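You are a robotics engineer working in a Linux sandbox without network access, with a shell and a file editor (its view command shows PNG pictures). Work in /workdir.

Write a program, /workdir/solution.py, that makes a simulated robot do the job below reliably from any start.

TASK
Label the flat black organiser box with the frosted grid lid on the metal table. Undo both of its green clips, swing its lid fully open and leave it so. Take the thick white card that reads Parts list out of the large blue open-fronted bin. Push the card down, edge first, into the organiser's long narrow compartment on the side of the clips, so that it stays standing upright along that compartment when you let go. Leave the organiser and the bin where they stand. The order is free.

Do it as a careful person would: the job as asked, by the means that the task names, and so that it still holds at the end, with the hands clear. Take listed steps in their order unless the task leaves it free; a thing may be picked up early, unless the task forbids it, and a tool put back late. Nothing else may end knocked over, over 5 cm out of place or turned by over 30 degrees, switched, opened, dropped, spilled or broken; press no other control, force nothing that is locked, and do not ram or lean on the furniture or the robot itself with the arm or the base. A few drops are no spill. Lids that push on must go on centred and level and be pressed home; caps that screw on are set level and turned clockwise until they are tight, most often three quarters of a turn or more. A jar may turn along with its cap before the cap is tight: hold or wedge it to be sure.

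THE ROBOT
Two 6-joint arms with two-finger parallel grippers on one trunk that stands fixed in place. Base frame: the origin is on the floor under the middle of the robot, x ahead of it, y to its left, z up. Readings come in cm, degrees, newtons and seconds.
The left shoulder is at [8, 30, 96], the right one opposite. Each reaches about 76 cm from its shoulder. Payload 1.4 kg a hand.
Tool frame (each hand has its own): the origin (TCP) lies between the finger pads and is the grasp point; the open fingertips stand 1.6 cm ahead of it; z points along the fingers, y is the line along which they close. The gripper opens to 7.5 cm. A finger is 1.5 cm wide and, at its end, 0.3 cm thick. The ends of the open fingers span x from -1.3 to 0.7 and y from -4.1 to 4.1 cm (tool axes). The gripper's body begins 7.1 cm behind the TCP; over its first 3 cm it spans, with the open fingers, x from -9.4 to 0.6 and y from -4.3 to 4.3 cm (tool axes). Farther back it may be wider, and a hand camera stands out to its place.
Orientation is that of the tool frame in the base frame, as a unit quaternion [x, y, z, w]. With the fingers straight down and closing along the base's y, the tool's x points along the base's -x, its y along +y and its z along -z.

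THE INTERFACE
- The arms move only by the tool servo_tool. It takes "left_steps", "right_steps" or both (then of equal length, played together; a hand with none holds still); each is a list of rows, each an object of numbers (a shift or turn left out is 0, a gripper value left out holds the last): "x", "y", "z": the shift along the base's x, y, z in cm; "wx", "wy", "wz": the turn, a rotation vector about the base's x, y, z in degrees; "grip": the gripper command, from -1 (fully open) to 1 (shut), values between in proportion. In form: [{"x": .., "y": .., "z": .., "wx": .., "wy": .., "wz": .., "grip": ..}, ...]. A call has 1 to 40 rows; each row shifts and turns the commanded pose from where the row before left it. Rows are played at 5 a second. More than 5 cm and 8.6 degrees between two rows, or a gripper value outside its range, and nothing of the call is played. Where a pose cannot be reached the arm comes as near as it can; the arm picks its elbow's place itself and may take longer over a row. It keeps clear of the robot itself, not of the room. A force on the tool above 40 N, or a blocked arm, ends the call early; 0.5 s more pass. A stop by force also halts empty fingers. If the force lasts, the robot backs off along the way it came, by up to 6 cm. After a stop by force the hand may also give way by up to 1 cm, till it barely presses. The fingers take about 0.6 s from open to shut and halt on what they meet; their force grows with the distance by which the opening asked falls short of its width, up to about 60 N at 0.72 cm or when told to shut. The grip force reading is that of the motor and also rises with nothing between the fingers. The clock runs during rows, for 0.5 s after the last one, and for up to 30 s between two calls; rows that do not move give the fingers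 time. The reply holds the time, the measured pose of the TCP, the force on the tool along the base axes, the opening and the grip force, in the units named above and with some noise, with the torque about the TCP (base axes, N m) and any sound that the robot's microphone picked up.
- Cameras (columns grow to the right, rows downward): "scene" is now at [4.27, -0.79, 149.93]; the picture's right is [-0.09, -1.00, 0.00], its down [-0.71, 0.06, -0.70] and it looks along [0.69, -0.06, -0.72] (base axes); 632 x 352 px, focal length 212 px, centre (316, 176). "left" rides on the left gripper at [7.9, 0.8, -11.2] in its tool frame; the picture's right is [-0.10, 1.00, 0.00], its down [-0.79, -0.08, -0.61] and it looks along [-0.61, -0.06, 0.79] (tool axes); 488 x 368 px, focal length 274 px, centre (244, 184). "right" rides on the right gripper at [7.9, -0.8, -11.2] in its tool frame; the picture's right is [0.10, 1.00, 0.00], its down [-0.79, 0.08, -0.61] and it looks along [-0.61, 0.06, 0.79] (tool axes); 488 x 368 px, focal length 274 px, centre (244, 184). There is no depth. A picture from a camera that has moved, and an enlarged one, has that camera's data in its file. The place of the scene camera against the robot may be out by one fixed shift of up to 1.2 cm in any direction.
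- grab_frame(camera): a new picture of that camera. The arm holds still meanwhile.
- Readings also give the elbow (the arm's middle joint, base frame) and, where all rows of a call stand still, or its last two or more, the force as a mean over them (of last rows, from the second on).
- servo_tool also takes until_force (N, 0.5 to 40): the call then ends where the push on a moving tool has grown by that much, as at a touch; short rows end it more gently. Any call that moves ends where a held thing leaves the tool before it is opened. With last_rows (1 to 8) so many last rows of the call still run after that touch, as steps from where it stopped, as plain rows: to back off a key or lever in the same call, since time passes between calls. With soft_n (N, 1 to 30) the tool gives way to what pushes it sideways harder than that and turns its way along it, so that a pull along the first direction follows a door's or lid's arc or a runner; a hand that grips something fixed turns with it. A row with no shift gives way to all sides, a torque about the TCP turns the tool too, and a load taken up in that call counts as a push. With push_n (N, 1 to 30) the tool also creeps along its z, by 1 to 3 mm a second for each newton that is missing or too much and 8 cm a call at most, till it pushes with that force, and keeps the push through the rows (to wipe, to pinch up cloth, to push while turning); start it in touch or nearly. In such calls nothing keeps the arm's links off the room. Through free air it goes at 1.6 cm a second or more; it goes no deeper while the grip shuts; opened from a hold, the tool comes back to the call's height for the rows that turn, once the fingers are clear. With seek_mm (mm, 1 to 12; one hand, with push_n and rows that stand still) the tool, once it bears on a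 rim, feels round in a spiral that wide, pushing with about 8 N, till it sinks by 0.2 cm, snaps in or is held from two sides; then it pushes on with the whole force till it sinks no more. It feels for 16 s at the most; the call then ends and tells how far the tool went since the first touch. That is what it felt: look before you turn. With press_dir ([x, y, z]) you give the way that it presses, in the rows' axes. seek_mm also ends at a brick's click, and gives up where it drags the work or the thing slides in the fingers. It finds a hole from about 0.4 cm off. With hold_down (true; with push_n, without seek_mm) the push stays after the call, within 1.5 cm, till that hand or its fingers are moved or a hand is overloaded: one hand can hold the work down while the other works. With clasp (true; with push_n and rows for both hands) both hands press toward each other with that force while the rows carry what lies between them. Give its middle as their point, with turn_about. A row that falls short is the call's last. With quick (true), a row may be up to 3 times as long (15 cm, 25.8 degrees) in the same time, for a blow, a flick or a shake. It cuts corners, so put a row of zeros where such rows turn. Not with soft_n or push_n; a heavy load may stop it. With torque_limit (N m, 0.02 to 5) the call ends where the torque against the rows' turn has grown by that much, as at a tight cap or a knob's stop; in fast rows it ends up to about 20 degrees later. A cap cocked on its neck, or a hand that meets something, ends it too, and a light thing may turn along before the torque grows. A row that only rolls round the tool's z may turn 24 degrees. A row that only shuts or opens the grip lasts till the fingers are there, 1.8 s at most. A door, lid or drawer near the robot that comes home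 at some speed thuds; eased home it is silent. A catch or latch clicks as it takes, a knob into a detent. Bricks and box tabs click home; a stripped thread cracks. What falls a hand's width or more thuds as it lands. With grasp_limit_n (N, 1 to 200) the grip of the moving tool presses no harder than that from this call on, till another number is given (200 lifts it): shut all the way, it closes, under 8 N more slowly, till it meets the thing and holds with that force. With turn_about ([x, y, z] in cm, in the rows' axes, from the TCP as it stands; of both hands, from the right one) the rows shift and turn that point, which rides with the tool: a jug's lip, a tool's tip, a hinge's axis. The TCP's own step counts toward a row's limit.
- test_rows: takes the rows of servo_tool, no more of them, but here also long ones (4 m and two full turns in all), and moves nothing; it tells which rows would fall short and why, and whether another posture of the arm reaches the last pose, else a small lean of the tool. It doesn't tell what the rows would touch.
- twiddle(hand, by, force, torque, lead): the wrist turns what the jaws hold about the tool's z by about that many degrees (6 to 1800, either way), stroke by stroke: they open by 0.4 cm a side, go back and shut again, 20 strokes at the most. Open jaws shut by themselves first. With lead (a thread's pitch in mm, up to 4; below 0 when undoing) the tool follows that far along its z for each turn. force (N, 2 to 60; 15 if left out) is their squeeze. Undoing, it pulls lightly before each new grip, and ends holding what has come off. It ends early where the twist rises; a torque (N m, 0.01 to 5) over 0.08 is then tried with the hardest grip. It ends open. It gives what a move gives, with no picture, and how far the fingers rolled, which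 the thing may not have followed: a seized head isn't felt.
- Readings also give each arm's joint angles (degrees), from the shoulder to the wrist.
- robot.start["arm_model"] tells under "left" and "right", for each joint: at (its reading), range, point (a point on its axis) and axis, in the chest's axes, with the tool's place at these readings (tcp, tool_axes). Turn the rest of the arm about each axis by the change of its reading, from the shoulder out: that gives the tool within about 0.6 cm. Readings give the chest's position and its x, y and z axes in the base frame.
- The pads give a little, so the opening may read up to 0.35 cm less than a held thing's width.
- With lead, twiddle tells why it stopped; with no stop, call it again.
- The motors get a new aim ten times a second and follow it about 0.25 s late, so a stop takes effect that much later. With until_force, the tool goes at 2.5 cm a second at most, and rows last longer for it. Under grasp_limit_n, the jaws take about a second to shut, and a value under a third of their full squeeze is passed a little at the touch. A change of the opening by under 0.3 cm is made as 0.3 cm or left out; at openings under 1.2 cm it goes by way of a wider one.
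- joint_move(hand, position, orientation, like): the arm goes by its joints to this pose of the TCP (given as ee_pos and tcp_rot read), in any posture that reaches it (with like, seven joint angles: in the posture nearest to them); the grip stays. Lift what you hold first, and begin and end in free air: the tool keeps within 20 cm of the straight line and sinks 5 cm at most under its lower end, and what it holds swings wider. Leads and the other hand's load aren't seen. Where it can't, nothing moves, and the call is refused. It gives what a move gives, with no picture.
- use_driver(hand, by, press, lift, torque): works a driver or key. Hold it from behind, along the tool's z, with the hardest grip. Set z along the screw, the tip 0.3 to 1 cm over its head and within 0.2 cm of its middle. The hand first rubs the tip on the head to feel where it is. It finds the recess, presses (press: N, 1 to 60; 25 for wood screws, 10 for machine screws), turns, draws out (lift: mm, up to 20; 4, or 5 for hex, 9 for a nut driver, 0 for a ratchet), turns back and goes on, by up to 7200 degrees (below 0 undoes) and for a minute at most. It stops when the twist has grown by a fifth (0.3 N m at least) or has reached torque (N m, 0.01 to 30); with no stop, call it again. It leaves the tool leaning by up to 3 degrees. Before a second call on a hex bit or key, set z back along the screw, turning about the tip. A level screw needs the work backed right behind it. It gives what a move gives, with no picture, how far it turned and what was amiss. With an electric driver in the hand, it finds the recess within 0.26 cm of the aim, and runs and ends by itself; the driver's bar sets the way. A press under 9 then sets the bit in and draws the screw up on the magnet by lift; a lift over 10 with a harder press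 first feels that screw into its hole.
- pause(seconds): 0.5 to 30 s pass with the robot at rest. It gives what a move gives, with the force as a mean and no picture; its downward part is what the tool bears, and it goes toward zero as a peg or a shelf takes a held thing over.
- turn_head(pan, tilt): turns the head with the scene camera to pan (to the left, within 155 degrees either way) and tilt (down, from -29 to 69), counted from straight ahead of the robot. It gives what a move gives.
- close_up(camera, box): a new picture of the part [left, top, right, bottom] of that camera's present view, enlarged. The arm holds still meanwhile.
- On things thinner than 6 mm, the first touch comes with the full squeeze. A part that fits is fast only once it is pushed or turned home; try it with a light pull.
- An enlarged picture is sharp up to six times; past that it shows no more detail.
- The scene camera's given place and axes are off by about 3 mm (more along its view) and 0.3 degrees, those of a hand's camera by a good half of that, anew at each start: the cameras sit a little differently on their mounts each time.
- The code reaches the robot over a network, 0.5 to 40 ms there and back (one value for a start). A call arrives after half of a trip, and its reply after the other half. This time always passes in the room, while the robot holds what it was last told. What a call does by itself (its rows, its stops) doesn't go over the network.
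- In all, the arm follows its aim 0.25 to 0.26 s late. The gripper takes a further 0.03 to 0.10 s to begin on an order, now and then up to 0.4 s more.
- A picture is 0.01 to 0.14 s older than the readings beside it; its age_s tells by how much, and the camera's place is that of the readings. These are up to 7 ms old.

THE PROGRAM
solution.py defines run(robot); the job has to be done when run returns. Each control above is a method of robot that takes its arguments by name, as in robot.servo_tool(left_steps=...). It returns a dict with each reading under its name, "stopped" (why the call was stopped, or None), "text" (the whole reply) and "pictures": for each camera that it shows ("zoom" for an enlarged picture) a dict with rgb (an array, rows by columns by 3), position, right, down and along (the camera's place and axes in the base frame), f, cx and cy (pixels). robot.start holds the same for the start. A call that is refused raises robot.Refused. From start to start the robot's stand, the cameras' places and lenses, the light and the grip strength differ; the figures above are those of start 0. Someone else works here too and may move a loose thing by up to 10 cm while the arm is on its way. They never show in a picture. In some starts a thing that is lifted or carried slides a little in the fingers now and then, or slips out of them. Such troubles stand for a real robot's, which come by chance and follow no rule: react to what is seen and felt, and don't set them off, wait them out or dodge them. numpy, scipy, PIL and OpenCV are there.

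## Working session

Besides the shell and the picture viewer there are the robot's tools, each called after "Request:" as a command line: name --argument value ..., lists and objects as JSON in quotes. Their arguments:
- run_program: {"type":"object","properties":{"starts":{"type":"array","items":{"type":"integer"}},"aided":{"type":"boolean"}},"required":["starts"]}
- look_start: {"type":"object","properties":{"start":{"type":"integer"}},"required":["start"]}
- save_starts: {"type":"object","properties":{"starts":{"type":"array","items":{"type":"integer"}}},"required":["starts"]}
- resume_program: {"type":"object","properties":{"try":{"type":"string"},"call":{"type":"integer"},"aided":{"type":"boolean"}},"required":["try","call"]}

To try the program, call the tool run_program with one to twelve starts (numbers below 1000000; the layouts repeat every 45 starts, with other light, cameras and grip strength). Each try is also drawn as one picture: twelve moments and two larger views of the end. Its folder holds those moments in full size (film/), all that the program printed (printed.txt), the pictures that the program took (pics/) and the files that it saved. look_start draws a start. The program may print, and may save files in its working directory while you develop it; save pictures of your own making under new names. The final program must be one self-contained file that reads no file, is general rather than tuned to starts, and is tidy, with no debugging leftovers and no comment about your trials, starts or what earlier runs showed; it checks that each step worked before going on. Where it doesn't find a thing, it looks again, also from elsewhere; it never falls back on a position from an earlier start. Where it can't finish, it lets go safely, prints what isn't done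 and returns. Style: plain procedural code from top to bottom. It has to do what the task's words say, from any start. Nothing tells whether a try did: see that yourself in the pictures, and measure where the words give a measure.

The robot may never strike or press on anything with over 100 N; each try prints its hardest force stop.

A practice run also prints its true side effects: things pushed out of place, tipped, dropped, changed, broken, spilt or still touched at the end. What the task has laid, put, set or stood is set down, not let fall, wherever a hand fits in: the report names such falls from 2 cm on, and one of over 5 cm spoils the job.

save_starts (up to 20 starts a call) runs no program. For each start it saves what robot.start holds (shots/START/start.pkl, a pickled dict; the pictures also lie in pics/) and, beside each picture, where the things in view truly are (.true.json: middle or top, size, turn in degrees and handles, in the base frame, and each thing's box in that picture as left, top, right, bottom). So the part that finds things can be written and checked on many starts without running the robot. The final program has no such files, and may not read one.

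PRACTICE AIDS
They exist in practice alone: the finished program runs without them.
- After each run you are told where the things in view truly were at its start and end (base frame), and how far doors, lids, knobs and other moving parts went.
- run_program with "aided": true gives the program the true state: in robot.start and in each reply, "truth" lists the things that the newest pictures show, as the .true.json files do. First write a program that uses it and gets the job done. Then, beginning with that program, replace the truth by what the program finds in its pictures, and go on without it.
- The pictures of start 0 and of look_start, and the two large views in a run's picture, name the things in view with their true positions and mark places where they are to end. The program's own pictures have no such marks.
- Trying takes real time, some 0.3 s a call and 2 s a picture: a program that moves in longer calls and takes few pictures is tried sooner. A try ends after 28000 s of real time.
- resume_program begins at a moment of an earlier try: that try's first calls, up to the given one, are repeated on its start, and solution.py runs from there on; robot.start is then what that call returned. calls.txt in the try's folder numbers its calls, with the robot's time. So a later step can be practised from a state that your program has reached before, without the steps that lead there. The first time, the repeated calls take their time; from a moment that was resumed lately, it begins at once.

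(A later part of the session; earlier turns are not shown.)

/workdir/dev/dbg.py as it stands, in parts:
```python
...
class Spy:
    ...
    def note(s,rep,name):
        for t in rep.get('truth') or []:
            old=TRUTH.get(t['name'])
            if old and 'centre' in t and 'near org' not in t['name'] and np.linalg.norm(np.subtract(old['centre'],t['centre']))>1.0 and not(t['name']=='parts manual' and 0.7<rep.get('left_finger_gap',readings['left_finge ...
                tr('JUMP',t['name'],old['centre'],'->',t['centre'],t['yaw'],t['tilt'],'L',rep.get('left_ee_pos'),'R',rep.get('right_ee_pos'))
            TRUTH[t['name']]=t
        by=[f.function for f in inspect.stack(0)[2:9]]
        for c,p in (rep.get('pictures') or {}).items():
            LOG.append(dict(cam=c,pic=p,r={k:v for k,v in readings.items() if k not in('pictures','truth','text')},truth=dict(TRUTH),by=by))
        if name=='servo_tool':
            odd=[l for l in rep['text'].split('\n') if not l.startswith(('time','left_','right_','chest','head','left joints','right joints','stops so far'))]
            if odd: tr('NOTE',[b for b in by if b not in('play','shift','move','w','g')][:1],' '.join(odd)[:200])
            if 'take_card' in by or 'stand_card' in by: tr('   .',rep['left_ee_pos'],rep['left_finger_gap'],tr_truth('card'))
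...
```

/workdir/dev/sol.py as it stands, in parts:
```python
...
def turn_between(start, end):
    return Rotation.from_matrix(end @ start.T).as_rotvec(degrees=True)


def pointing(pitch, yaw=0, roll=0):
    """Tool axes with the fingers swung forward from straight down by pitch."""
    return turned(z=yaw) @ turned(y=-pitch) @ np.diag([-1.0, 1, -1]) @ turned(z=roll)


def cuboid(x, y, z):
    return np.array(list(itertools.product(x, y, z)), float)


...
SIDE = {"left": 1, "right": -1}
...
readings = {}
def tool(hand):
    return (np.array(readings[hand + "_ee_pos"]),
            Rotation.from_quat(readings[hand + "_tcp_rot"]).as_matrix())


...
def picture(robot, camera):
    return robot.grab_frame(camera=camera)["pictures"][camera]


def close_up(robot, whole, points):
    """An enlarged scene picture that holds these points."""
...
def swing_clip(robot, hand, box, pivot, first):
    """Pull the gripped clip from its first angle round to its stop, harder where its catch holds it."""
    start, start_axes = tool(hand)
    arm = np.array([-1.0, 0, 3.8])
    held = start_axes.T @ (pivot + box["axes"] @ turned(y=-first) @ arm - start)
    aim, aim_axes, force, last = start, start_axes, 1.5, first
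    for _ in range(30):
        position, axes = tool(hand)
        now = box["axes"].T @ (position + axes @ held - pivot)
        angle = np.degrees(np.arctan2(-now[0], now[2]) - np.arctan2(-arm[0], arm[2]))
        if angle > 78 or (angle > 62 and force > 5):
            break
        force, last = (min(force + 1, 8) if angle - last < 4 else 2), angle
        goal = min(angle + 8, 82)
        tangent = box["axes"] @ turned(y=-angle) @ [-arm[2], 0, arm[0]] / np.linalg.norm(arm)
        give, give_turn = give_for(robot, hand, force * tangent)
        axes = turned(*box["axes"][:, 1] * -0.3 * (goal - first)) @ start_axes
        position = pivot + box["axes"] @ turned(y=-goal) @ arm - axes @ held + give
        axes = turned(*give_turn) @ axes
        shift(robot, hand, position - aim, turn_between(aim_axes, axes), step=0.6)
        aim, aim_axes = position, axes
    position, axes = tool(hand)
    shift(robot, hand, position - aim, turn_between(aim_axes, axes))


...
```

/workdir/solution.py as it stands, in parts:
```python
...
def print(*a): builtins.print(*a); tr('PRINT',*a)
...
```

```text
truly, at the start (base frame, cm): near organiser front clip middle [40.7, -13.0, 89.3], turned to 0.0 degrees (shut 0.0, open 75.0); near organiser rear clip middle [40.7, 3.0, 89.3], turned to 0.0 degrees (shut 0.0, open 75.0); near organiser lid middle [48.6, -5.0, 90.4], turned to -0.0 degrees (shut 0.0, open 105.0); parts manual middle [51.1, 18.9, 93.6], turned -90.0 degrees; stacking bin middle [51.2, 27.0, 91.2], turned -90.0 degrees; parts organiser middle [49.0, -5.0, 87.5], turned 0.0 degrees; front pull cord middle [68.7, -12.5, 86.1]; lid pull block middle [73.5, -11.2, 86.8], turned -90.0 degrees; waffle iron lid middle [79.5, -29.6, 92.5], turned to -0.0 degrees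 (shut 0.0, open 100.0); waffle iron middle [79.9, -29.6, 87.7], turned -90.0 degrees; rear pull cord middle [75.5, -11.0, 86.2]; browning dial middle [80.5, -29.6, 95.4], turned to 0.0 degrees (shut 0.0, open 240.0); paper towel middle [82.8, -29.0, 85.0], its own corners [[65.8, -18.0, 85.0], [65.8, -40.0, 85.0], [99.8, -40.0, 85.0], [99.8, -18.0, 85.0]], 100% lying open; round flask middle [71.8, 44.5, 91.8], turned -90.0 degrees; control cabinet door middle [38.0, 42.1, 47.0], turned to 0.0 degrees (shut 0.0, open 115.0)
truly, at the end (base frame, cm): near organiser front clip middle [40.7, -13.0, 89.3], turned to 0.0 degrees (shut 0.0, open 75.0); near organiser rear clip middle [40.7, 3.0, 89.3], turned to 0.0 degrees (shut 0.0, open 75.0); near organiser lid middle [48.6, -5.0, 90.4], turned to -0.0 degrees (shut 0.0, open 105.0); parts manual middle [51.1, 18.9, 93.6], turned -90.0 degrees; near organiser compartment top [45.3, -5.0, 85.4], turned 0.0 degrees; parts organiser middle [49.0, -5.0, 87.5], turned 0.0 degrees; stacking bin middle [51.2, 27.0, 91.2], turned -90.0 degrees; front pull cord middle [68.7, -12.5, 86.1]; lid pull block middle [73.5, -11.2, 86.8], turned -90.0 degrees; rear pull cord middle [75.5, -11.0, 86.2]; batter tub middle [80.8, 13.7, 89.5], turned -90.0 degrees; paper towel middle [85.4, -6.9, 85.1], its own corners [[66.0, 6.6, 85.2], [66.0, -20.4, 85.1], [104.9, -20.3, 85.0], [104.6, 6.6, 85.4]], 100% lying open
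truly, parts that move: near organiser front clip turns from 0 (shut) to 75 (open) degrees: 0 at the start, 0 to 0 on the way, 0 at the end; near organiser rear clip turns from 0 (shut) to 75 (open) degrees: 0 at the start, 0 to 0 on the way, 0 at the end; near organiser lid turns from 0 (shut) to 105 (open) degrees: -0 at the start, -0 to -0 on the way, -0 at the end; waffle iron lid turns from 0 (shut) to 100 (open) degrees: -0 at the start, -0 to -0 on the way, -0 at the end; browning dial turns from 0 (shut) to 240 (open) degrees: 0 at the start, 0 to 0 on the way, 0 at the end; control cabinet door turns from 0 (shut) to 115 (open) degrees: 0 at the start, 0 to 0 on the way, 0 at the end
Traceback (most recent call last):
  File "solution.py", line 768, in run
    try: _run(Spy(robot))
         ~~~~^^^^^^^^^^^^
  File "solution.py", line 699, in run
    box = work_until(robot, find_organiser(robot), clips_undone, undo_clip, tries=7)
  File "solution.py", line 688, in work_until
    step(robot, box)
    ~~~~^^^^^^^^^^^^
  File "solution.py", line 522, in undo_clip
    move(robot, holder, rest + [0, 0, 4], holding)
    ~~~~^^^^^^^^^^^^^^^^^^^^^^^^^^^^^^^^^^^^^^^^^^
  File "solution.py", line 111, in move
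    shift(robot, hand, position - now, turn_between(now_axes, axes), step)
    ~~~~~^^^^^^^^^^^^^^^^^^^^^^^^^^^^^^^^^^^^^^^^^^^^^^^^^^^^^^^^^^^^^^^^^
  File "solution.py", line 104, in shift
    play(robot, hand, [row] * min(40, count - first))
    ~~~~^^^^^^^^^^^^^^^^^^^^^^^^^^^^^^^^^^^^^^^^^^^^^
  File "solution.py", line 95, in play
    readings.update(robot.servo_tool(**{hand + "_steps": rows}, **options))
                    ~~~~~~~~~~~~~~~~^^^^^^^^^^^^^^^^^^^^^^^^^^^^^^^^^^^^^^
  File "solution.py", line 736, in g
    rep=f(**k); s.note(rep,n); return rep
                ~~~~~~^^^^^^^
  File "solution.py", line 724, in note
    tr('JUMP',t['name'],old['centre'],'->',t['centre'],t['yaw'],t['tilt'],'L',rep.get('left_ee_pos'),'R',rep.get('right_ee_pos'))
                                                       ~^^^^^^^
KeyError: 'yaw'

start 16: the program crashed; ended at 200 s after 188 calls; force stops 0; side effects: none; picture: runs/024_start16/film.png
truly, at the start (base frame, cm): near organiser front clip middle [45.7, -23.0, 89.3], turned to 0.0 degrees (shut 0.0, open 75.0); near organiser rear clip middle [45.7, -7.0, 89.3], turned to 0.0 degrees (shut 0.0, open 75.0); near organiser lid middle [53.6, -15.0, 90.4], turned to -0.0 degrees (shut 0.0, open 105.0); parts manual middle [56.0, 8.9, 93.6], turned -90.0 degrees; parts organiser middle [54.0, -15.0, 87.5], turned 0.0 degrees; stacking bin middle [56.0, 17.0, 91.2], turned -90.0 degrees; front pull cord middle [73.7, -22.5, 86.1]; lid pull block middle [78.5, -21.2, 86.8], turned -90.0 degrees; cabinet latch middle [42.6, 54.7, 59.5], turned to -0.0 degrees (shut 0.0, open 90.0); rear pull cord middle [80.5, -21.0, 86.2]; control cabinet door middle [43.0, 32.1, 47.0], turned to 0.0 degrees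 (shut 0.0, open 115.0)
truly, at the end (base frame, cm): near organiser front clip middle [45.8, -22.9, 89.3], turned to 0.0 degrees (shut 0.0, open 75.0); near organiser rear clip middle [45.8, -6.9, 89.3], turned to 0.0 degrees (shut 0.0, open 75.0); near organiser lid middle [53.7, -14.9, 90.4], turned to -0.0 degrees (shut 0.0, open 105.0); parts manual middle [56.0, 8.9, 93.6], turned -90.0 degrees; parts organiser middle [54.1, -14.9, 87.5], turned 0.0 degrees; front pull cord middle [73.7, -22.5, 86.1]; lid pull block middle [78.5, -21.2, 86.8], turned -90.0 degrees; rear pull cord middle [80.5, -21.0, 86.2]; stacking bin middle [56.0, 17.0, 91.2], turned -90.0 degrees; waffle iron lid middle [84.5, -39.6, 92.5], turned to -0.0 degrees (shut 0.0, open 100.0); browning dial middle [85.5, -39.6, 95.4], turned to 0.0 degrees (shut 0.0, open 240.0); waffle iron middle [84.9, -39.6, 87.7], turned -90.0 degrees; paper towel middle [90.4, -16.9, 85.1], its own corners [[71.0, -3.4, 85.2], [71.0, -30.4, 85.1], [109.9, -30.3, 85.0], [109.6, -3.4, 85.4]], 100% lying open; batter tub middle [85.8, 3.7, 89.5], turned -90.0 degrees; paper towel middle [87.8, -39.0, 85.0], its own corners [[70.8, -28.0, 85.0], [70.8, -50.0, 85.0], [104.8, -50.0, 85.0], [104.8, -28.0, 85.0]], 100% lying open
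truly, parts that move: near organiser front clip turns from 0 (shut) to 75 (open) degrees: 0 at the start, 0 to 6.3 on the way, 0 at the end; near organiser rear clip turns from 0 (shut) to 75 (open) degrees: 0 at the start, 0 to 0 on the way, 0 at the end; near organiser lid turns from 0 (shut) to 105 (open) degrees: -0 at the start, -0 to -0 on the way, -0 at the end; cabinet latch turns from 0 (shut) to 90 (open) degrees: -0 at the start, -0 to -0 on the way, -0 at the end; control cabinet door turns from 0 (shut) to 115 (open) degrees: 0 at the start, 0 to 0 on the way, 0 at the end; waffle iron lid turns from 0 (shut) to 100 (open) degrees: -0 at the start, -0 to -0 on the way, -0 at the end; browning dial turns from 0 (shut) to 240 (open) degrees: 0 at the start, 0 to 0 on the way, 0 at the end
Traceback (most recent call last):
  File "solution.py", line 768, in run
    try: _run(Spy(robot))
         ~~~~^^^^^^^^^^^^
  File "solution.py", line 699, in run
    box = work_until(robot, find_organiser(robot), clips_undone, undo_clip, tries=7)
  File "solution.py", line 688, in work_until
    step(robot, box)
    ~~~~^^^^^^^^^^^^
  File "solution.py", line 522, in undo_clip
    move(robot, holder, rest + [0, 0, 4], holding)
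    ~~~~^^^^^^^^^^^^^^^^^^^^^^^^^^^^^^^^^^^^^^^^^^
  File "solution.py", line 111, in move
    shift(robot, hand, position - now, turn_between(now_axes, axes), step)
    ~~~~~^^^^^^^^^^^^^^^^^^^^^^^^^^^^^^^^^^^^^^^^^^^^^^^^^^^^^^^^^^^^^^^^^
  File "solution.py", line 104, in shift
    play(robot, hand, [row] * min(40, count - first))
    ~~~~^^^^^^^^^^^^^^^^^^^^^^^^^^^^^^^^^^^^^^^^^^^^^
  File "solution.py", line 95, in play
    readings.update(robot.servo_tool(**{hand + "_steps": rows}, **options))
                    ~~~~~~~~~~~~~~~~^^^^^^^^^^^^^^^^^^^^^^^^^^^^^^^^^^^^^^
  File "solution.py", line 736, in g
    rep=f(**k); s.note(rep,n); return rep
                ~~~~~~^^^^^^^
  File "solution.py", line 724, in note
    tr('JUMP',t['name'],old['centre'],'->',t['centre'],t['yaw'],t['tilt'],'L',rep.get('left_ee_pos'),'R',rep.get('right_ee_pos'))
                                                       ~^^^^^^^
KeyError: 'yaw'

start 17: the program crashed; ended at 11 s after 8 calls; force stops 0; side effects: none; picture: runs/024_start17/film.png
truly, at the start (base frame, cm): near organiser front clip middle [45.7, -18.0, 89.3], turned to 0.0 degrees (shut 0.0, open 75.0); near organiser rear clip middle [45.7, -2.0, 89.3], turned to 0.0 degrees (shut 0.0, open 75.0); near organiser lid middle [53.6, -10.0, 90.4], turned to -0.0 degrees (shut 0.0, open 105.0); parts manual middle [56.0, 13.9, 93.6], turned -90.0 degrees; near organiser compartment top [50.3, -10.0, 85.4], turned 0.0 degrees; parts organiser middle [54.0, -10.0, 87.5], turned 0.0 degrees; stacking bin middle [56.0, 22.0, 91.2], turned -90.0 degrees; front pull cord middle [73.7, -17.5, 86.1]; lid pull block middle [78.5, -16.2, 86.8], turned -90.0 degrees; rear pull cord middle [80.5, -16.0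, 86.2]; cabinet latch middle [42.6, 59.7, 59.5], turned to -0.0 degrees (shut 0.0, open 90.0); control cabinet door middle [43.0, 37.1, 47.0], turned to 0.0 degrees (shut 0.0, open 115.0)
truly, at the end (base frame, cm): near organiser front clip middle [45.7, -18.0, 89.3], turned to 0.0 degrees (shut 0.0, open 75.0); near organiser rear clip middle [45.7, -2.0, 89.3], turned to 0.0 degrees (shut 0.0, open 75.0); near organiser lid middle [53.6, -10.0, 90.4], turned to -0.0 degrees (shut 0.0, open 105.0); parts manual middle [56.0, 13.9, 93.6], turned -90.0 degrees; parts organiser middle [54.0, -10.0, 87.5], turned 0.0 degrees; front pull cord middle [73.7, -17.5, 86.1]; lid pull block middle [78.5, -16.2, 86.8], turned -90.0 degrees; rear pull cord middle [80.5, -16.0, 86.2]; stacking bin middle [56.0, 22.0, 91.2], turned -90.0 degrees; waffle iron lid middle [84.5, -34.6, 92.5], turned to -0.0 degrees (shut 0.0, open 100.0); browning dial middle [85.5, -34.6, 95.4], turned to 0.0 degrees (shut 0.0, open 240.0); paper towel middle [90.4, -11.9, 85.1], its own corners [[71.0, 1.6, 85.2], [71.0, -25.4, 85.1], [109.9, -25.3, 85.0], [109.6, 1.6, 85.4]], 100% lying open; waffle iron middle [84.9, -34.6, 87.7], turned -90.0 degrees; batter tub middle [85.8, 8.7, 89.5], turned -90.0 degrees; paper towel middle [87.8, -34.0, 85.0], its own corners [[70.8, -23.0, 85.0], [70.8, -45.0, 85.0], [104.8, -45.0, 85.0], [104.8, -23.0, 85.0]], 100% lying open
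truly, parts that move: near organiser front clip turns from 0 (shut) to 75 (open) degrees: 0 at the start, 0 to 0 on the way, 0 at the end; near organiser rear clip turns from 0 (shut) to 75 (open) degrees: 0 at the start, 0 to 0 on the way, 0 at the end; near organiser lid turns from 0 (shut) to 105 (open) degrees: -0 at the start, -0 to -0 on the way, -0 at the end; cabinet latch turns from 0 (shut) to 90 (open) degrees: -0 at the start, -0 to -0 on the way, -0 at the end; control cabinet door turns from 0 (shut) to 115 (open) degrees: 0 at the start, 0 to 0 on the way, 0 at the end; waffle iron lid turns from 0 (shut) to 100 (open) degrees: -0 at the start, -0 to -0 on the way, -0 at the end; browning dial turns from 0 (shut) to 240 (open) degrees: 0 at the start, 0 to 0 on the way, 0 at the end
Traceback (most recent call last):
  File "solution.py", line 768, in run
    try: _run(Spy(robot))
         ~~~~^^^^^^^^^^^^
  File "solution.py", line 699, in run
    box = work_until(robot, find_organiser(robot), clips_undone, undo_clip, tries=7)
  File "solution.py", line 688, in work_until
    step(robot, box)
    ~~~~^^^^^^^^^^^^
  File "solution.py", line 522, in undo_clip
    move(robot, holder, rest + [0, 0, 4], holding)
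    ~~~~^^^^^^^^^^^^^^^^^^^^^^^^^^^^^^^^^^^^^^^^^^
  File "solution.py", line 111, in move
    shift(robot, hand, position - now, turn_between(now_axes, axes), step)
    ~~~~~^^^^^^^^^^^^^^^^^^^^^^^^^^^^^^^^^^^^^^^^^^^^^^^^^^^^^^^^^^^^^^^^^
  File "solution.py", line 104, in shift
    play(robot, hand, [row] * min(40, count - first))
    ~~~~^^^^^^^^^^^^^^^^^^^^^^^^^^^^^^^^^^^^^^^^^^^^^
  File "solution.py", line 95, in play
    readings.update(robot.servo_tool(**{hand + "_steps": rows}, **options))
                    ~~~~~~~~~~~~~~~~^^^^^^^^^^^^^^^^^^^^^^^^^^^^^^^^^^^^^^
  File "solution.py", line 736, in g
    rep=f(**k); s.note(rep,n); return rep
                ~~~~~~^^^^^^^
  File "solution.py", line 724, in note
    tr('JUMP',t['name'],old['centre'],'->',t['centre'],t['yaw'],t['tilt'],'L',rep.get('left_ee_pos'),'R',rep.get('right_ee_pos'))
                                                       ~^^^^^^^
KeyError: 'yaw'

start 18: the program crashed; ended at 11 s after 8 calls; force stops 0; side effects: none; picture: runs/024_start18/film.png
truly, at the start (base frame, cm): near organiser front clip middle [50.7, -18.0, 89.3], turned to 0.0 degrees (shut 0.0, open 75.0); near organiser rear clip middle [50.7, -2.0, 89.3], turned to 0.0 degrees (shut 0.0, open 75.0); near organiser lid middle [58.6, -10.0, 90.4], turned to -0.0 degrees (shut 0.0, open 105.0); parts manual middle [61.0, 13.9, 93.6], turned -90.0 degrees; near organiser compartment top [55.3, -10.0, 85.4], turned 0.0 degrees; stacking bin middle [61.0, 22.0, 91.2], turned -90.0 degrees; parts organiser middle [59.0, -10.0, 87.5], turned 0.0 degrees; front pull cord middle [78.7, -17.5, 86.1]; cabinet latch middle [47.6, 59.7, 59.5], turned to -0.0 degrees (shut 0.0, open 90.0); control cabinet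 door middle [48.0, 37.1, 47.0], turned to 0.0 degrees (shut 0.0, open 115.0); round flask middle [81.8, 39.5, 91.8], turned -90.0 degrees
truly, at the end (base frame, cm): near organiser front clip middle [50.7, -18.0, 89.3], turned to 0.0 degrees (shut 0.0, open 75.0); near organiser rear clip middle [50.7, -2.0, 89.3], turned to 0.0 degrees (shut 0.0, open 75.0); near organiser lid middle [58.6, -10.0, 90.4], turned to -0.0 degrees (shut 0.0, open 105.0); parts manual middle [61.0, 13.9, 93.6], turned -90.0 degrees; parts organiser middle [59.0, -10.0, 87.5], turned 0.0 degrees; front pull cord middle [78.7, -17.5, 86.1]; lid pull block middle [83.5, -16.2, 86.8], turned -90.0 degrees; rear pull cord middle [85.5, -16.0, 86.2]; stacking bin middle [61.0, 22.0, 91.2], turned -90.0 degrees; waffle iron lid middle [89.5, -34.6, 92.5], turned to -0.0 degrees (shut 0.0, open 100.0); browning dial middle [90.5, -34.6, 95.4], turned to 0.0 degrees (shut 0.0, open 240.0); waffle iron middle [89.9, -34.6, 87.7], turned -90.0 degrees; paper towel middle [95.4, -11.9, 85.1], its own corners [[76.0, 1.6, 85.2], [76.0, -25.4, 85.1], [114.9, -25.3, 85.0], [114.6, 1.6, 85.4]], 100% lying open; batter tub middle [90.8, 8.7, 89.5], turned -90.0 degrees; paper towel middle [92.8, -34.0, 85.0], its own corners [[75.8, -23.0, 85.0], [75.8, -45.0, 85.0], [109.8, -45.0, 85.0], [109.8, -23.0, 85.0]], 100% lying open
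truly, parts that move: near organiser front clip turns from 0 (shut) to 75 (open) degrees: 0 at the start, 0 to 0 on the way, 0 at the end; near organiser rear clip turns from 0 (shut) to 75 (open) degrees: 0 at the start, 0 to 0 on the way, 0 at the end; near organiser lid turns from 0 (shut) to 105 (open) degrees: -0 at the start, -0 to -0 on the way, -0 at the end; cabinet latch turns from 0 (shut) to 90 (open) degrees: -0 at the start, -0 to -0 on the way, -0 at the end; control cabinet door turns from 0 (shut) to 115 (open) degrees: 0 at the start, 0 to 0 on the way, 0 at the end; waffle iron lid turns from 0 (shut) to 100 (open) degrees: -0 at the start, -0 to -0 on the way, -0 at the end; browning dial turns from 0 (shut) to 240 (open) degrees: 0 at the start, 0 to 0 on the way, 0 at the end
Traceback (most recent call last):
  File "solution.py", line 768, in run
    try: _run(Spy(robot))
         ~~~~^^^^^^^^^^^^
  File "solution.py", line 699, in run
    box = work_until(robot, find_organiser(robot), clips_undone, undo_clip, tries=7)
  File "solution.py", line 688, in work_until
    step(robot, box)
    ~~~~^^^^^^^^^^^^
  File "solution.py", line 522, in undo_clip
    move(robot, holder, rest + [0, 0, 4], holding)
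    ~~~~^^^^^^^^^^^^^^^^^^^^^^^^^^^^^^^^^^^^^^^^^^
  File "solution.py", line 111, in move
    shift(robot, hand, position - now, turn_between(now_axes, axes), step)
    ~~~~~^^^^^^^^^^^^^^^^^^^^^^^^^^^^^^^^^^^^^^^^^^^^^^^^^^^^^^^^^^^^^^^^^
  File "solution.py", line 104, in shift
    play(robot, hand, [row] * min(40, count - first))
    ~~~~^^^^^^^^^^^^^^^^^^^^^^^^^^^^^^^^^^^^^^^^^^^^^
  File "solution.py", line 95, in play
    readings.update(robot.servo_tool(**{hand + "_steps": rows}, **options))
                    ~~~~~~~~~~~~~~~~^^^^^^^^^^^^^^^^^^^^^^^^^^^^^^^^^^^^^^
  File "solution.py", line 736, in g
    rep=f(**k); s.note(rep,n); return rep
                ~~~~~~^^^^^^^
  File "solution.py", line 724, in note
    tr('JUMP',t['name'],old['centre'],'->',t['centre'],t['yaw'],t['tilt'],'L',rep.get('left_ee_pos'),'R',rep.get('right_ee_pos'))
                                                       ~^^^^^^^
KeyError: 'yaw'

start 19: the program crashed; ended at 12 s after 8 calls; force stops 0; side effects: none; picture: runs/024_start19/film.png
truly, at the start (base frame, cm): near organiser front clip middle [40.7, -18.0, 89.3], turned to 0.0 degrees (shut 0.0, open 75.0); near organiser rear clip middle [40.7, -2.0, 89.3], turned to 0.0 degrees (shut 0.0, open 75.0); near organiser lid middle [48.6, -10.0, 90.4], turned to -0.0 degrees (shut 0.0, open 105.0); parts manual middle [51.0, 13.9, 93.6], turned -90.0 degrees; parts organiser middle [49.0, -10.0, 87.5], turned 0.0 degrees; stacking bin middle [51.0, 22.0, 91.2], turned -90.0 degrees; front pull cord middle [68.7, -17.5, 86.1]; lid pull block middle [73.5, -16.2, 86.8], turned -90.0 degrees; rear pull cord middle [75.5, -16.0, 86.2]; waffle iron lid middle [79.5, -34.6, 92.5], turned to -0.0 degrees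 (shut 0.0, open 100.0); waffle iron middle [79.9, -34.6, 87.7], turned -90.0 degrees; browning dial middle [80.5, -34.6, 95.4], turned to 0.0 degrees (shut 0.0, open 240.0); cabinet latch middle [37.6, 59.7, 59.5], turned to -0.0 degrees (shut 0.0, open 90.0); round flask middle [71.8, 39.5, 91.8], turned -90.0 degrees; control cabinet door middle [38.0, 37.1, 47.0], turned to 0.0 degrees (shut 0.0, open 115.0); paper towel middle [82.8, -34.0, 85.0], its own corners [[65.8, -23.0, 85.0], [65.8, -45.0, 85.0], [99.8, -45.0, 85.0], [99.8, -23.0, 85.0]], 100% lying open
truly, at the end (base frame, cm): near organiser front clip middle [40.7, -18.0, 89.3], turned to 0.0 degrees (shut 0.0, open 75.0); near organiser rear clip middle [40.7, -2.0, 89.3], turned to 0.0 degrees (shut 0.0, open 75.0); near organiser lid middle [48.6, -10.0, 90.4], turned to -0.0 degrees (shut 0.0, open 105.0); parts manual middle [51.0, 13.9, 93.6], turned -90.0 degrees; near organiser compartment top [45.3, -10.0, 85.4], turned 0.0 degrees; parts organiser middle [49.0, -10.0, 87.5], turned 0.0 degrees; front pull cord middle [68.7, -17.5, 86.1]; stacking bin middle [51.0, 22.0, 91.2], turned -90.0 degrees; lid pull block middle [73.5, -16.2, 86.8], turned -90.0 degrees; rear pull cord middle [75.5, -16.0, 86.2]; batter tub middle [80.8, 8.7, 89.5], turned -90.0 degrees; paper towel middle [85.4, -11.9, 85.1], its own corners [[66.0, 1.6, 85.2], [66.0, -25.4, 85.1], [104.9, -25.3, 85.0], [104.6, 1.6, 85.4]], 100% lying open; waffle iron lid middle [79.5, -34.6, 92.5], turned to -0.0 degrees (shut 0.0, open 100.0); browning dial middle [80.5, -34.6, 95.4], turned to 0.0 degrees (shut 0.0, open 240.0); waffle iron middle [79.9, -34.6, 87.7], turned -90.0 degrees
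truly, parts that move: near organiser front clip turns from 0 (shut) to 75 (open) degrees: 0 at the start, 0 to 0 on the way, 0 at the end; near organiser rear clip turns from 0 (shut) to 75 (open) degrees: 0 at the start, 0 to 0 on the way, 0 at the end; near organiser lid turns from 0 (shut) to 105 (open) degrees: -0 at the start, -0 to -0 on the way, -0 at the end; waffle iron lid turns from 0 (shut) to 100 (open) degrees: -0 at the start, -0 to -0 on the way, -0 at the end; browning dial turns from 0 (shut) to 240 (open) degrees: 0 at the start, 0 to 0 on the way, 0 at the end; cabinet latch turns from 0 (shut) to 90 (open) degrees: -0 at the start, -0 to -0 on the way, -0 at the end; control cabinet door turns from 0 (shut) to 115 (open) degrees: 0 at the start, 0 to 0 on the way, 0 at the end
Traceback (most recent call last):
  File "solution.py", line 768, in run
    try: _run(Spy(robot))
         ~~~~^^^^^^^^^^^^
  File "solution.py", line 699, in run
    box = work_until(robot, find_organiser(robot), clips_undone, undo_clip, tries=7)
  File "solution.py", line 688, in work_until
    step(robot, box)
    ~~~~^^^^^^^^^^^^
  File "solution.py", line 522, in undo_clip
    move(robot, holder, rest + [0, 0, 4], holding)
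    ~~~~^^^^^^^^^^^^^^^^^^^^^^^^^^^^^^^^^^^^^^^^^^
  File "solution.py", line 111, in move
    shift(robot, hand, position - now, turn_between(now_axes, axes), step)
    ~~~~~^^^^^^^^^^^^^^^^^^^^^^^^^^^^^^^^^^^^^^^^^^^^^^^^^^^^^^^^^^^^^^^^^
  File "solution.py", line 104, in shift
    play(robot, hand, [row] * min(40, count - first))
    ~~~~^^^^^^^^^^^^^^^^^^^^^^^^^^^^^^^^^^^^^^^^^^^^^
  File "solution.py", line 95, in play
    readings.update(robot.servo_tool(**{hand + "_steps": rows}, **options))
                    ~~~~~~~~~~~~~~~~^^^^^^^^^^^^^^^^^^^^^^^^^^^^^^^^^^^^^^
  File "solution.py", line 736, in g
    rep=f(**k); s.note(rep,n); return rep
                ~~~~~~^^^^^^^
  File "solution.py", line 724, in note
    tr('JUMP',t['name'],old['centre'],'->',t['centre'],t['yaw'],t['tilt'],'L',rep.get('left_ee_pos'),'R',rep.get('right_ee_pos'))
                                                       ~^^^^^^^
KeyError: 'yaw'

start 20: the program crashed; ended at 11 s after 8 calls; force stops 0; side effects: none; picture: runs/024_start20/film.png
truly, at the start (base frame, cm): near organiser front clip middle [40.7, -13.0, 89.3], turned to 0.0 degrees (shut 0.0, open 75.0); near organiser rear clip middle [40.7, 3.0, 89.3], turned to 0.0 degrees (shut 0.0, open 75.0); near organiser lid middle [48.6, -5.0, 90.4], turned to -0.0 degrees (shut 0.0, open 105.0); parts manual middle [51.0, 18.9, 93.6], turned -90.0 degrees; stacking bin middle [51.0, 27.0, 91.2], turned -90.0 degrees; parts organiser middle [49.0, -5.0, 87.5], turned 0.0 degrees; front pull cord middle [68.7, -12.5, 86.1]; lid pull block middle [73.5, -11.2, 86.8], turned -90.0 degrees; waffle iron lid middle [79.5, -29.6, 92.5], turned to -0.0 degrees (shut 0.0, open 100.0); waffle iron middle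 [79.9, -29.6, 87.7], turned -90.0 degrees; rear pull cord middle [75.5, -11.0, 86.2]; browning dial middle [80.5, -29.6, 95.4], turned to 0.0 degrees (shut 0.0, open 240.0); paper towel middle [82.8, -29.0, 85.0], its own corners [[65.8, -18.0, 85.0], [65.8, -40.0, 85.0], [99.8, -40.0, 85.0], [99.8, -18.0, 85.0]], 100% lying open; round flask middle [71.8, 44.5, 91.8], turned -90.0 degrees; control cabinet door middle [38.0, 42.1, 47.0], turned to 0.0 degrees (shut 0.0, open 115.0)
truly, at the end (base frame, cm): near organiser front clip middle [40.7, -13.0, 89.3], turned to 0.0 degrees (shut 0.0, open 75.0); near organiser rear clip middle [40.7, 3.0, 89.3], turned to 0.0 degrees (shut 0.0, open 75.0); near organiser lid middle [48.6, -5.0, 90.4], turned to -0.0 degrees (shut 0.0, open 105.0); parts manual middle [51.0, 18.9, 93.6], turned -90.0 degrees; parts organiser middle [49.0, -5.0, 87.5], turned 0.0 degrees; front pull cord middle [68.7, -12.5, 86.1]; lid pull block middle [73.5, -11.2, 86.8], turned -90.0 degrees; rear pull cord middle [75.5, -11.0, 86.2]; stacking bin middle [51.0, 27.0, 91.2], turned -90.0 degrees; waffle iron lid middle [79.5, -29.6, 92.5], turned to -0.0 degrees (shut 0.0, open 100.0); browning dial middle [80.5, -29.6, 95.4], turned to 0.0 degrees (shut 0.0, open 240.0); waffle iron middle [79.9, -29.6, 87.7], turned -90.0 degrees; paper towel middle [85.4, -6.9, 85.1], its own corners [[66.0, 6.6, 85.2], [66.0, -20.4, 85.1], [104.9, -20.3, 85.0], [104.6, 6.6, 85.4]], 100% lying open; batter tub middle [80.8, 13.7, 89.5], turned -90.0 degrees; paper towel middle [82.8, -29.0, 85.0], its own corners [[65.8, -18.0, 85.0], [65.8, -40.0, 85.0], [99.8, -40.0, 85.0], [99.8, -18.0, 85.0]], 100% lying open
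truly, parts that move: near organiser front clip turns from 0 (shut) to 75 (open) degrees: 0 at the start, 0 to 0 on the way, 0 at the end; near organiser rear clip turns from 0 (shut) to 75 (open) degrees: 0 at the start, 0 to 0 on the way, 0 at the end; near organiser lid turns from 0 (shut) to 105 (open) degrees: -0 at the start, -0 to -0 on the way, -0 at the end; waffle iron lid turns from 0 (shut) to 100 (open) degrees: -0 at the start, -0 to -0 on the way, -0 at the end; browning dial turns from 0 (shut) to 240 (open) degrees: 0 at the start, 0 to 0 on the way, 0 at the end; control cabinet door turns from 0 (shut) to 115 (open) degrees: 0 at the start, 0 to 0 on the way, 0 at the end
Traceback (most recent call last):
  File "solution.py", line 768, in run
    try: _run(Spy(robot))
         ~~~~^^^^^^^^^^^^
  File "solution.py", line 699, in run
    box = work_until(robot, find_organiser(robot), clips_undone, undo_clip, tries=7)
  File "solution.py", line 688, in work_until
    step(robot, box)
    ~~~~^^^^^^^^^^^^
  File "solution.py", line 522, in undo_clip
    move(robot, holder, rest + [0, 0, 4], holding)
    ~~~~^^^^^^^^^^^^^^^^^^^^^^^^^^^^^^^^^^^^^^^^^^
  File "solution.py", line 111, in move
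    shift(robot, hand, position - now, turn_between(now_axes, axes), step)
    ~~~~~^^^^^^^^^^^^^^^^^^^^^^^^^^^^^^^^^^^^^^^^^^^^^^^^^^^^^^^^^^^^^^^^^
  File "solution.py", line 104, in shift
    play(robot, hand, [row] * min(40, count - first))
    ~~~~^^^^^^^^^^^^^^^^^^^^^^^^^^^^^^^^^^^^^^^^^^^^^
  File "solution.py", line 95, in play
    readings.update(robot.servo_tool(**{hand + "_steps": rows}, **options))
                    ~~~~~~~~~~~~~~~~^^^^^^^^^^^^^^^^^^^^^^^^^^^^^^^^^^^^^^
  File "solution.py", line 736, in g
    rep=f(**k); s.note(rep,n); return rep
                ~~~~~~^^^^^^^
  File "solution.py", line 724, in note
    tr('JUMP',t['name'],old['centre'],'->',t['centre'],t['yaw'],t['tilt'],'L',rep.get('left_ee_pos'),'R',rep.get('right_ee_pos'))
                                                       ~^^^^^^^
KeyError: 'yaw'

start 21: the program crashed; ended at 10 s after 8 calls; force stops 0; side effects: none; picture: runs/024_start21/film.png
truly, at the start (base frame, cm): near organiser front clip middle [45.7, -23.0, 89.3], turned to 0.0 degrees (shut 0.0, open 75.0); near organiser rear clip middle [45.7, -7.0, 89.3], turned to 0.0 degrees (shut 0.0, open 75.0); near organiser lid middle [53.6, -15.0, 90.4], turned to -0.0 degrees (shut 0.0, open 105.0); parts manual middle [56.0, 8.9, 93.6], turned -90.0 degrees; parts organiser middle [54.0, -15.0, 87.5], turned 0.0 degrees; stacking bin middle [56.0, 17.0, 91.2], turned -90.0 degrees; front pull cord middle [73.7, -22.5, 86.1]; lid pull block middle [78.5, -21.2, 86.8], turned -90.0 degrees; cabinet latch middle [42.6, 54.7, 59.5], turned to -0.0 degrees (shut 0.0, open 90.0); rear pull cord middle [80.5, -21.0, 86.2]; control cabinet door middle [43.0, 32.1, 47.0], turned to 0.0 degrees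 (shut 0.0, open 115.0)
truly, at the end (base frame, cm): near organiser front clip middle [45.7, -23.0, 89.3], turned to 0.0 degrees (shut 0.0, open 75.0); near organiser rear clip middle [45.7, -7.0, 89.3], turned to 0.0 degrees (shut 0.0, open 75.0); near organiser lid middle [53.6, -15.0, 90.4], turned to -0.0 degrees (shut 0.0, open 105.0); parts manual middle [56.0, 8.9, 93.6], turned -90.0 degrees; parts organiser middle [54.0, -15.0, 87.5], turned 0.0 degrees; front pull cord middle [73.7, -22.5, 86.1]; lid pull block middle [78.5, -21.2, 86.8], turned -90.0 degrees; rear pull cord middle [80.5, -21.0, 86.2]; stacking bin middle [56.0, 17.0, 91.2], turned -90.0 degrees; waffle iron lid middle [84.5, -39.6, 92.5], turned to -0.0 degrees (shut 0.0, open 100.0); browning dial middle [85.5, -39.6, 95.4], turned to 0.0 degrees (shut 0.0, open 240.0); waffle iron middle [84.9, -39.6, 87.7], turned -90.0 degrees; paper towel middle [90.4, -16.9, 85.1], its own corners [[71.0, -3.4, 85.2], [71.0, -30.4, 85.1], [109.9, -30.3, 85.0], [109.6, -3.4, 85.4]], 100% lying open; batter tub middle [85.8, 3.7, 89.5], turned -90.0 degrees; paper towel middle [87.8, -39.0, 85.0], its own corners [[70.8, -28.0, 85.0], [70.8, -50.0, 85.0], [104.8, -50.0, 85.0], [104.8, -28.0, 85.0]], 100% lying open
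truly, parts that move: near organiser front clip turns from 0 (shut) to 75 (open) degrees: 0 at the start, 0 to 0 on the way, 0 at the end; near organiser rear clip turns from 0 (shut) to 75 (open) degrees: 0 at the start, 0 to 0 on the way, 0 at the end; near organiser lid turns from 0 (shut) to 105 (open) degrees: -0 at the start, -0 to -0 on the way, -0 at the end; cabinet latch turns from 0 (shut) to 90 (open) degrees: -0 at the start, -0 to -0 on the way, -0 at the end; control cabinet door turns from 0 (shut) to 115 (open) degrees: 0 at the start, 0 to 0 on the way, 0 at the end; waffle iron lid turns from 0 (shut) to 100 (open) degrees: -0 at the start, -0 to -0 on the way, -0 at the end; browning dial turns from 0 (shut) to 240 (open) degrees: 0 at the start, 0 to 0 on the way, 0 at the end
Traceback (most recent call last):
  File "solution.py", line 768, in run
    try: _run(Spy(robot))
         ~~~~^^^^^^^^^^^^
  File "solution.py", line 699, in run
    box = work_until(robot, find_organiser(robot), clips_undone, undo_clip, tries=7)
  File "solution.py", line 688, in work_until
    step(robot, box)
    ~~~~^^^^^^^^^^^^
  File "solution.py", line 522, in undo_clip
    move(robot, holder, rest + [0, 0, 4], holding)
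    ~~~~^^^^^^^^^^^^^^^^^^^^^^^^^^^^^^^^^^^^^^^^^^
  File "solution.py", line 111, in move
    shift(robot, hand, position - now, turn_between(now_axes, axes), step)
    ~~~~~^^^^^^^^^^^^^^^^^^^^^^^^^^^^^^^^^^^^^^^^^^^^^^^^^^^^^^^^^^^^^^^^^
  File "solution.py", line 104, in shift
    play(robot, hand, [row] * min(40, count - first))
    ~~~~^^^^^^^^^^^^^^^^^^^^^^^^^^^^^^^^^^^^^^^^^^^^^
  File "solution.py", line 95, in play
    readings.update(robot.servo_tool(**{hand + "_steps": rows}, **options))
                    ~~~~~~~~~~~~~~~~^^^^^^^^^^^^^^^^^^^^^^^^^^^^^^^^^^^^^^
  File "solution.py", line 736, in g
    rep=f(**k); s.note(rep,n); return rep
                ~~~~~~^^^^^^^
  File "solution.py", line 724, in note
    tr('JUMP',t['name'],old['centre'],'->',t['centre'],t['yaw'],t['tilt'],'L',rep.get('left_ee_pos'),'R',rep.get('right_ee_pos'))
                                                       ~^^^^^^^
KeyError: 'yaw'
```

```bash
cd /workdir; sed -i "s/if old and 'centre' in t and 'near org' not in t\['name'\] and/if old and 'yaw' in t and 'tilt' in t and 'centre' in t and 'near org' not in t['name'] and/" dev/dbg.py; grep -E '   ,' runs/024_start16/trace.txt | head -32 | awk '{printf " %s/%s/%s/F%s",$3,$4,$8,$5}'; echo; grep -v '   ,' runs/024_start16/trace.txt | cut -c1-150 | head -12
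```

```text
 right/0/0.3/F2.5 right/3/2.6/F3.5 right/5/3.8/F4.5 right/6/4.3/F5.5 right/7/4.9/F6.5 right/8/5.5/F7.5 right/9/6.0/F8 right/9/6.0/F8 right/10/6.3/F8 right/10/6.3/F8 right/10/6.3/F8 right/10/6.3/F8 right/10/6.3/F8 right/10/6.3/F8 right/10/6.3/F8 right/10/6.3/F8 right/10/6.3/F8 right/10/6.3/F8 right/10/6.3/F8 right/10/6.3/F8 right/10/6.3/F8 right/10/6.3/F8 right/10/6.3/F8 right/10/6.3/F8 right/10/6.3/F8 right/10/6.2/F8 right/10/6.3/F8 right/10/6.3/F8 right/10/6.3/F8 right/10/6.3/F8 right/-1/0.1/F2.5 right/1/1.3/F3.5
    5 find_organiser [ 53.8  -15.12  85.44] 0.2 [-0.44 -0.19] | org [54.0, -15.0, 87.5] 0.0 0 clips 0.0 0.0 lid -0.0
   16 sight right greenness [-0.69 -0.38  0.47 -0.85 -0.47  0.27] 0.98
   23 sight right greenness [-0.67 -0.4   0.47 -0.82 -0.41  0.34] 0.98
   54 NOTE ['grip'] heard: click
   69 find_organiser [ 53.81 -15.08  85.45] 0.1 [-0.58 -0.34] | org [54.0, -15.0, 87.5] 0.0 0 clips 0.0 0.0 lid -0.0
   79 sight right greenness [-0.63 -0.3   0.49 -1.19 -0.   -0.36] 0.88
   86 sight right greenness [-0.67 -0.29  0.49 -1.18 -0.16 -0.36] 0.89
  117 NOTE ['grip'] heard: click
  132 find_organiser [ 53.85 -15.06  85.46] 0.1 [-0.65 -0.27] | org [54.1, -14.9, 87.5] 0.0 0 clips 0.0 0.0 lid -0.0
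  143 sight right greenness [-0.67 -0.37  0.51 -0.91 -0.21  0.18] 0.99
  149 sight right greenness [-0.69 -0.38  0.51 -0.85 -0.36  0.29] 0.98
  180 NOTE ['swing_clip'] heard: click
```

```bash
cd /workdir; sed -i 's/(min(force + 1, 8) if angle - last < 4 else 2)/(min(force + 1, 14) if angle - last < 4 else 2)/' dev/sol.py; cat dev/sol.py dev/dbg.py > solution.py; cat > dev/sum.sh <<'E'
#!/bin/bash
# compact summary of runs matching $1
for d in /workdir/runs/$1; do echo "== $(basename $d)"; t=$d/trace.txt
grep -E '   ,' $t | awk '{if($3!=h||$4+0<l-20){if(h)printf "F%s->%s; ",m,l;h=$3;m=0;printf "%s ",h}; if($5+0>m&&$4+0<40)m=$5+0; l=$4+0} END{printf "F%s->%s\n",m,l}'
grep -E 'NOTE|JUMP|PRINT' $t | grep -v 'heard: click$' | grep -v 'The clips are undone' | cut -c1-190
grep 'see_held' $t | head -1 | cut -c1-110
grep stance $t | awk 'END{print NR" stances"}' | tr '\n' ' '; grep END $t | cut -c8-; done
E
chmod +x dev/sum.sh
```

```text
(no output)
```

Request:
run_program --starts '[16]' --aided true

```text
start 16: the program ran to its end; ended at 244 s after 208 calls; force stops 0; side effects: none; picture: runs/025_start16/film.png
truly, at the start (base frame, cm): near organiser front clip middle [45.7, -23.0, 89.3], turned to 0.0 degrees (shut 0.0, open 75.0); near organiser rear clip middle [45.7, -7.0, 89.3], turned to 0.0 degrees (shut 0.0, open 75.0); near organiser lid middle [53.6, -15.0, 90.4], turned to -0.0 degrees (shut 0.0, open 105.0); parts manual middle [56.0, 8.9, 93.6], turned -90.0 degrees; parts organiser middle [54.0, -15.0, 87.5], turned 0.0 degrees; stacking bin middle [56.0, 17.0, 91.2], turned -90.0 degrees; front pull cord middle [73.7, -22.5, 86.1]; lid pull block middle [78.5, -21.2, 86.8], turned -90.0 degrees; cabinet latch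 middle [42.6, 54.7, 59.5], turned to -0.0 degrees (shut 0.0, open 90.0); rear pull cord middle [80.5, -21.0, 86.2]; control cabinet door middle [43.0, 32.1, 47.0], turned to 0.0 degrees (shut 0.0, open 115.0)
truly, at the end (base frame, cm): near organiser front clip middle [46.0, -23.2, 87.0], turned to 75.0 degrees (shut 0.0, open 75.0); near organiser rear clip middle [45.2, -7.2, 87.1], turned to 71.9 degrees (shut 0.0, open 75.0); near organiser lid middle [65.0, -14.2, 97.8], turned to 105.0 degrees (shut 0.0, open 105.0); parts manual middle [51.3, -14.9, 93.6], turned -177.0 degrees; near organiser compartment top [51.7, -14.9, 85.4], turned 3.0 degrees; stacking bin middle [56.0, 17.0, 91.2], turned -90.0 degrees; parts organiser middle [55.4, -14.7, 87.5], turned 3.0 degrees
truly, parts that move: near organiser front clip turns from 0 (shut) to 75 (open) degrees: 0 at the start, 0 to 75 on the way, 75 at the end; near organiser rear clip turns from 0 (shut) to 75 (open) degrees: 0 at the start, 0 to 75 on the way, 71.9 at the end; near organiser lid turns from 0 (shut) to 105 (open) degrees: -0 at the start, -0 to 105 on the way, 105 at the end; cabinet latch turns from 0 (shut) to 90 (open) degrees: -0 at the start, -0 to -0 on the way, -0 at the end; control cabinet door turns from 0 (shut) to 115 (open) degrees: 0 at the start, 0 to 0 on the way, 0 at the end; waffle iron lid turns from 0 (shut) to 100 (open) degrees: -0 at the start, -0 to -0 on the way, -0 at the end; browning dial turns from 0 (shut) to 240 (open) degrees: 0 at the start, 0 to 0 on the way, 0 at the end
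The clips are undone, the lid is open and the card stands in the organiser.
```

```bash
cd /workdir; dev/sum.sh '025_*'; grep -E '   ,' runs/025_start16/trace.txt | awk '{printf " %s/%s,%s/F%s",$4,$8,$9,$5}'
```

```text
== 025_start16
right F14->8; left F5->78; right F6.5->77
  222 see_held_card moved in hand [-0.73  1.53 -1.19] [ 1.27  3.91 -2.04]
4 stances ND | org [55.4, -14.7, 87.5] 3.0 0 clips 75.0 71.9 lid 105.0 bin [56.0, 17.0, 91.2] -90.0 card [51.3, -14.9, 93.6] -177.0 0 [85.4, 101.9]
 -1/0.0,0.0/F2.5 2/1.7,0.0/F3.5 4/2.7,0.0/F4.5 5/3.2,0.0/F5.5 6/3.5,0.0/F6.5 7/3.9,0.0/F7.5 7/4.1,0.0/F8.5 7/4.2,0.0/F9.5 8/4.4,0.0/F10.5 8/4.7,0.0/F11.5 8/4.7,0.0/F12.5 8/4.7,0.0/F13.5 8/4.7,0.0/F14 8/4.7,0.0/F14 8/4.7,0.0/F14 8/4.7,0.0/F14 8/4.7,0.0/F14 8/4.7,0.0/F14 8/4.7,0.0/F14 8/4.7,0.0/F14 8/4.7,0.0/F14 8/4.7,0.0/F14 8/4.7,0.0/F14 8/4.7,0.0/F14 8/4.7,0.0/F14 8/4.8,0.0/F14 8/4.8,0.0/F14 8/4.8,0.0/F14 8/4.8,0.0/F14 8/4.8,0.0/F14 0/0.0,0.1/F2.5 6/0.0,1.9/F2 8/0.0,4.1/F3 10/0.0,4.9/F4 12/0.0,5.8/F5 38/0.0,33.8/F2 73/0.0,75.0/F2 76/0.0,75.0/F3 78/0.0,75.0/F4 0/-0.0,71.3/F2.5 2/1.1,71.4/F3.5 3/1.1,71.4/F4.5 5/1.8,71.4/F5.5 6/2.7,71.4/F6.5 12/6.7,71.4/F2 53/47.3,71.5/F2 77/73.0,71.5/F2
```

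```bash
cd /workdir; sed -n 12,36p runs/025_start16/calls.txt | tr '\n' ';'; grep -v '   [,.]' runs/025_start16/trace.txt | head -4 | cut -c1-150; grep '   ,' runs/025_start16/trace.txt | head -14 | cut -c1-100 | tail -3
```

```text
12 16.3 s servo_tool;13 16.3 s grab_frame;14 17.6 s servo_tool;15 18.3 s servo_tool;16 19.5 s servo_tool;17 22.6 s servo_tool;18 22.6 s grab_frame;19 23.7 s servo_tool;20 24.6 s servo_tool;21 25.4 s servo_tool;22 26.5 s servo_tool;23 27.2 s servo_tool;24 29.9 s servo_tool;25 31.4 s servo_tool;26 32.4 s servo_tool;27 33.3 s servo_tool;28 34.2 s servo_tool;29 35.2 s servo_tool;30 35.9 s servo_tool;31 36.6 s servo_tool;32 37.4 s servo_tool;33 38.1 s servo_tool;34 38.8 s servo_tool;35 39.6 s servo_tool;36 40.3 s servo_tool;    5 find_organiser [ 53.81 -15.13  85.43] 0.1 [-0.73 -0.25] | org [54.0, -15.0, 87.5] 0.0 0 clips 0.0 0.0 lid -0.0
   16 sight right greenness [-0.67 -0.39  0.48 -0.87 -0.19  0.18] 0.98
   23 sight right greenness [-0.7  -0.39  0.48 -0.85 -0.23  0.2 ] 0.98
   55 NOTE ['grip'] heard: click
   40    , right 8 13.5 | clips 4.7 0.0 org [54.0, -15.0, 87.5] 0.0 0
   40    , right 8 14 | clips 4.7 0.0 org [54.0, -15.0, 87.5] 0.0 0
   41    , right 8 14 | clips 4.7 0.0 org [54.0, -15.0, 87.5] 0.0 0
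```

```bash
cd /workdir; cat dev/sol.py > solution.py; cat >> solution.py <<'E'

def run(robot):
    readings.update(robot.start)
    np.set_printoptions(precision=1,suppress=True)
    readings.update(robot.pause(seconds=1))
    for h in SIDE: print(h,tool(h)[0],turn_between(pointing(0),tool(h)[1]),readings[h+'_force'],readings[h+'_ft_torque'],readings[h+'_finger_gap'],readings[h+'_finger_force'],readings[h+'_joint angles'])
    w=picture(robot,'scene'); z=close_up(robot,w,cuboid((42,52),(-30,-8),(86,95))); r=picture(robot,'right'); l=picture(robot,'left')
    from PIL import Image
    im=np.zeros((720,1120,3),np.uint8); im[:352,:632]=z['rgb']; im[352:,:488]=r['rgb']; im[352:,488:976]=l['rgb']; Image.fromarray(im).save('stall.png')
E
```

```text
(no output)
```

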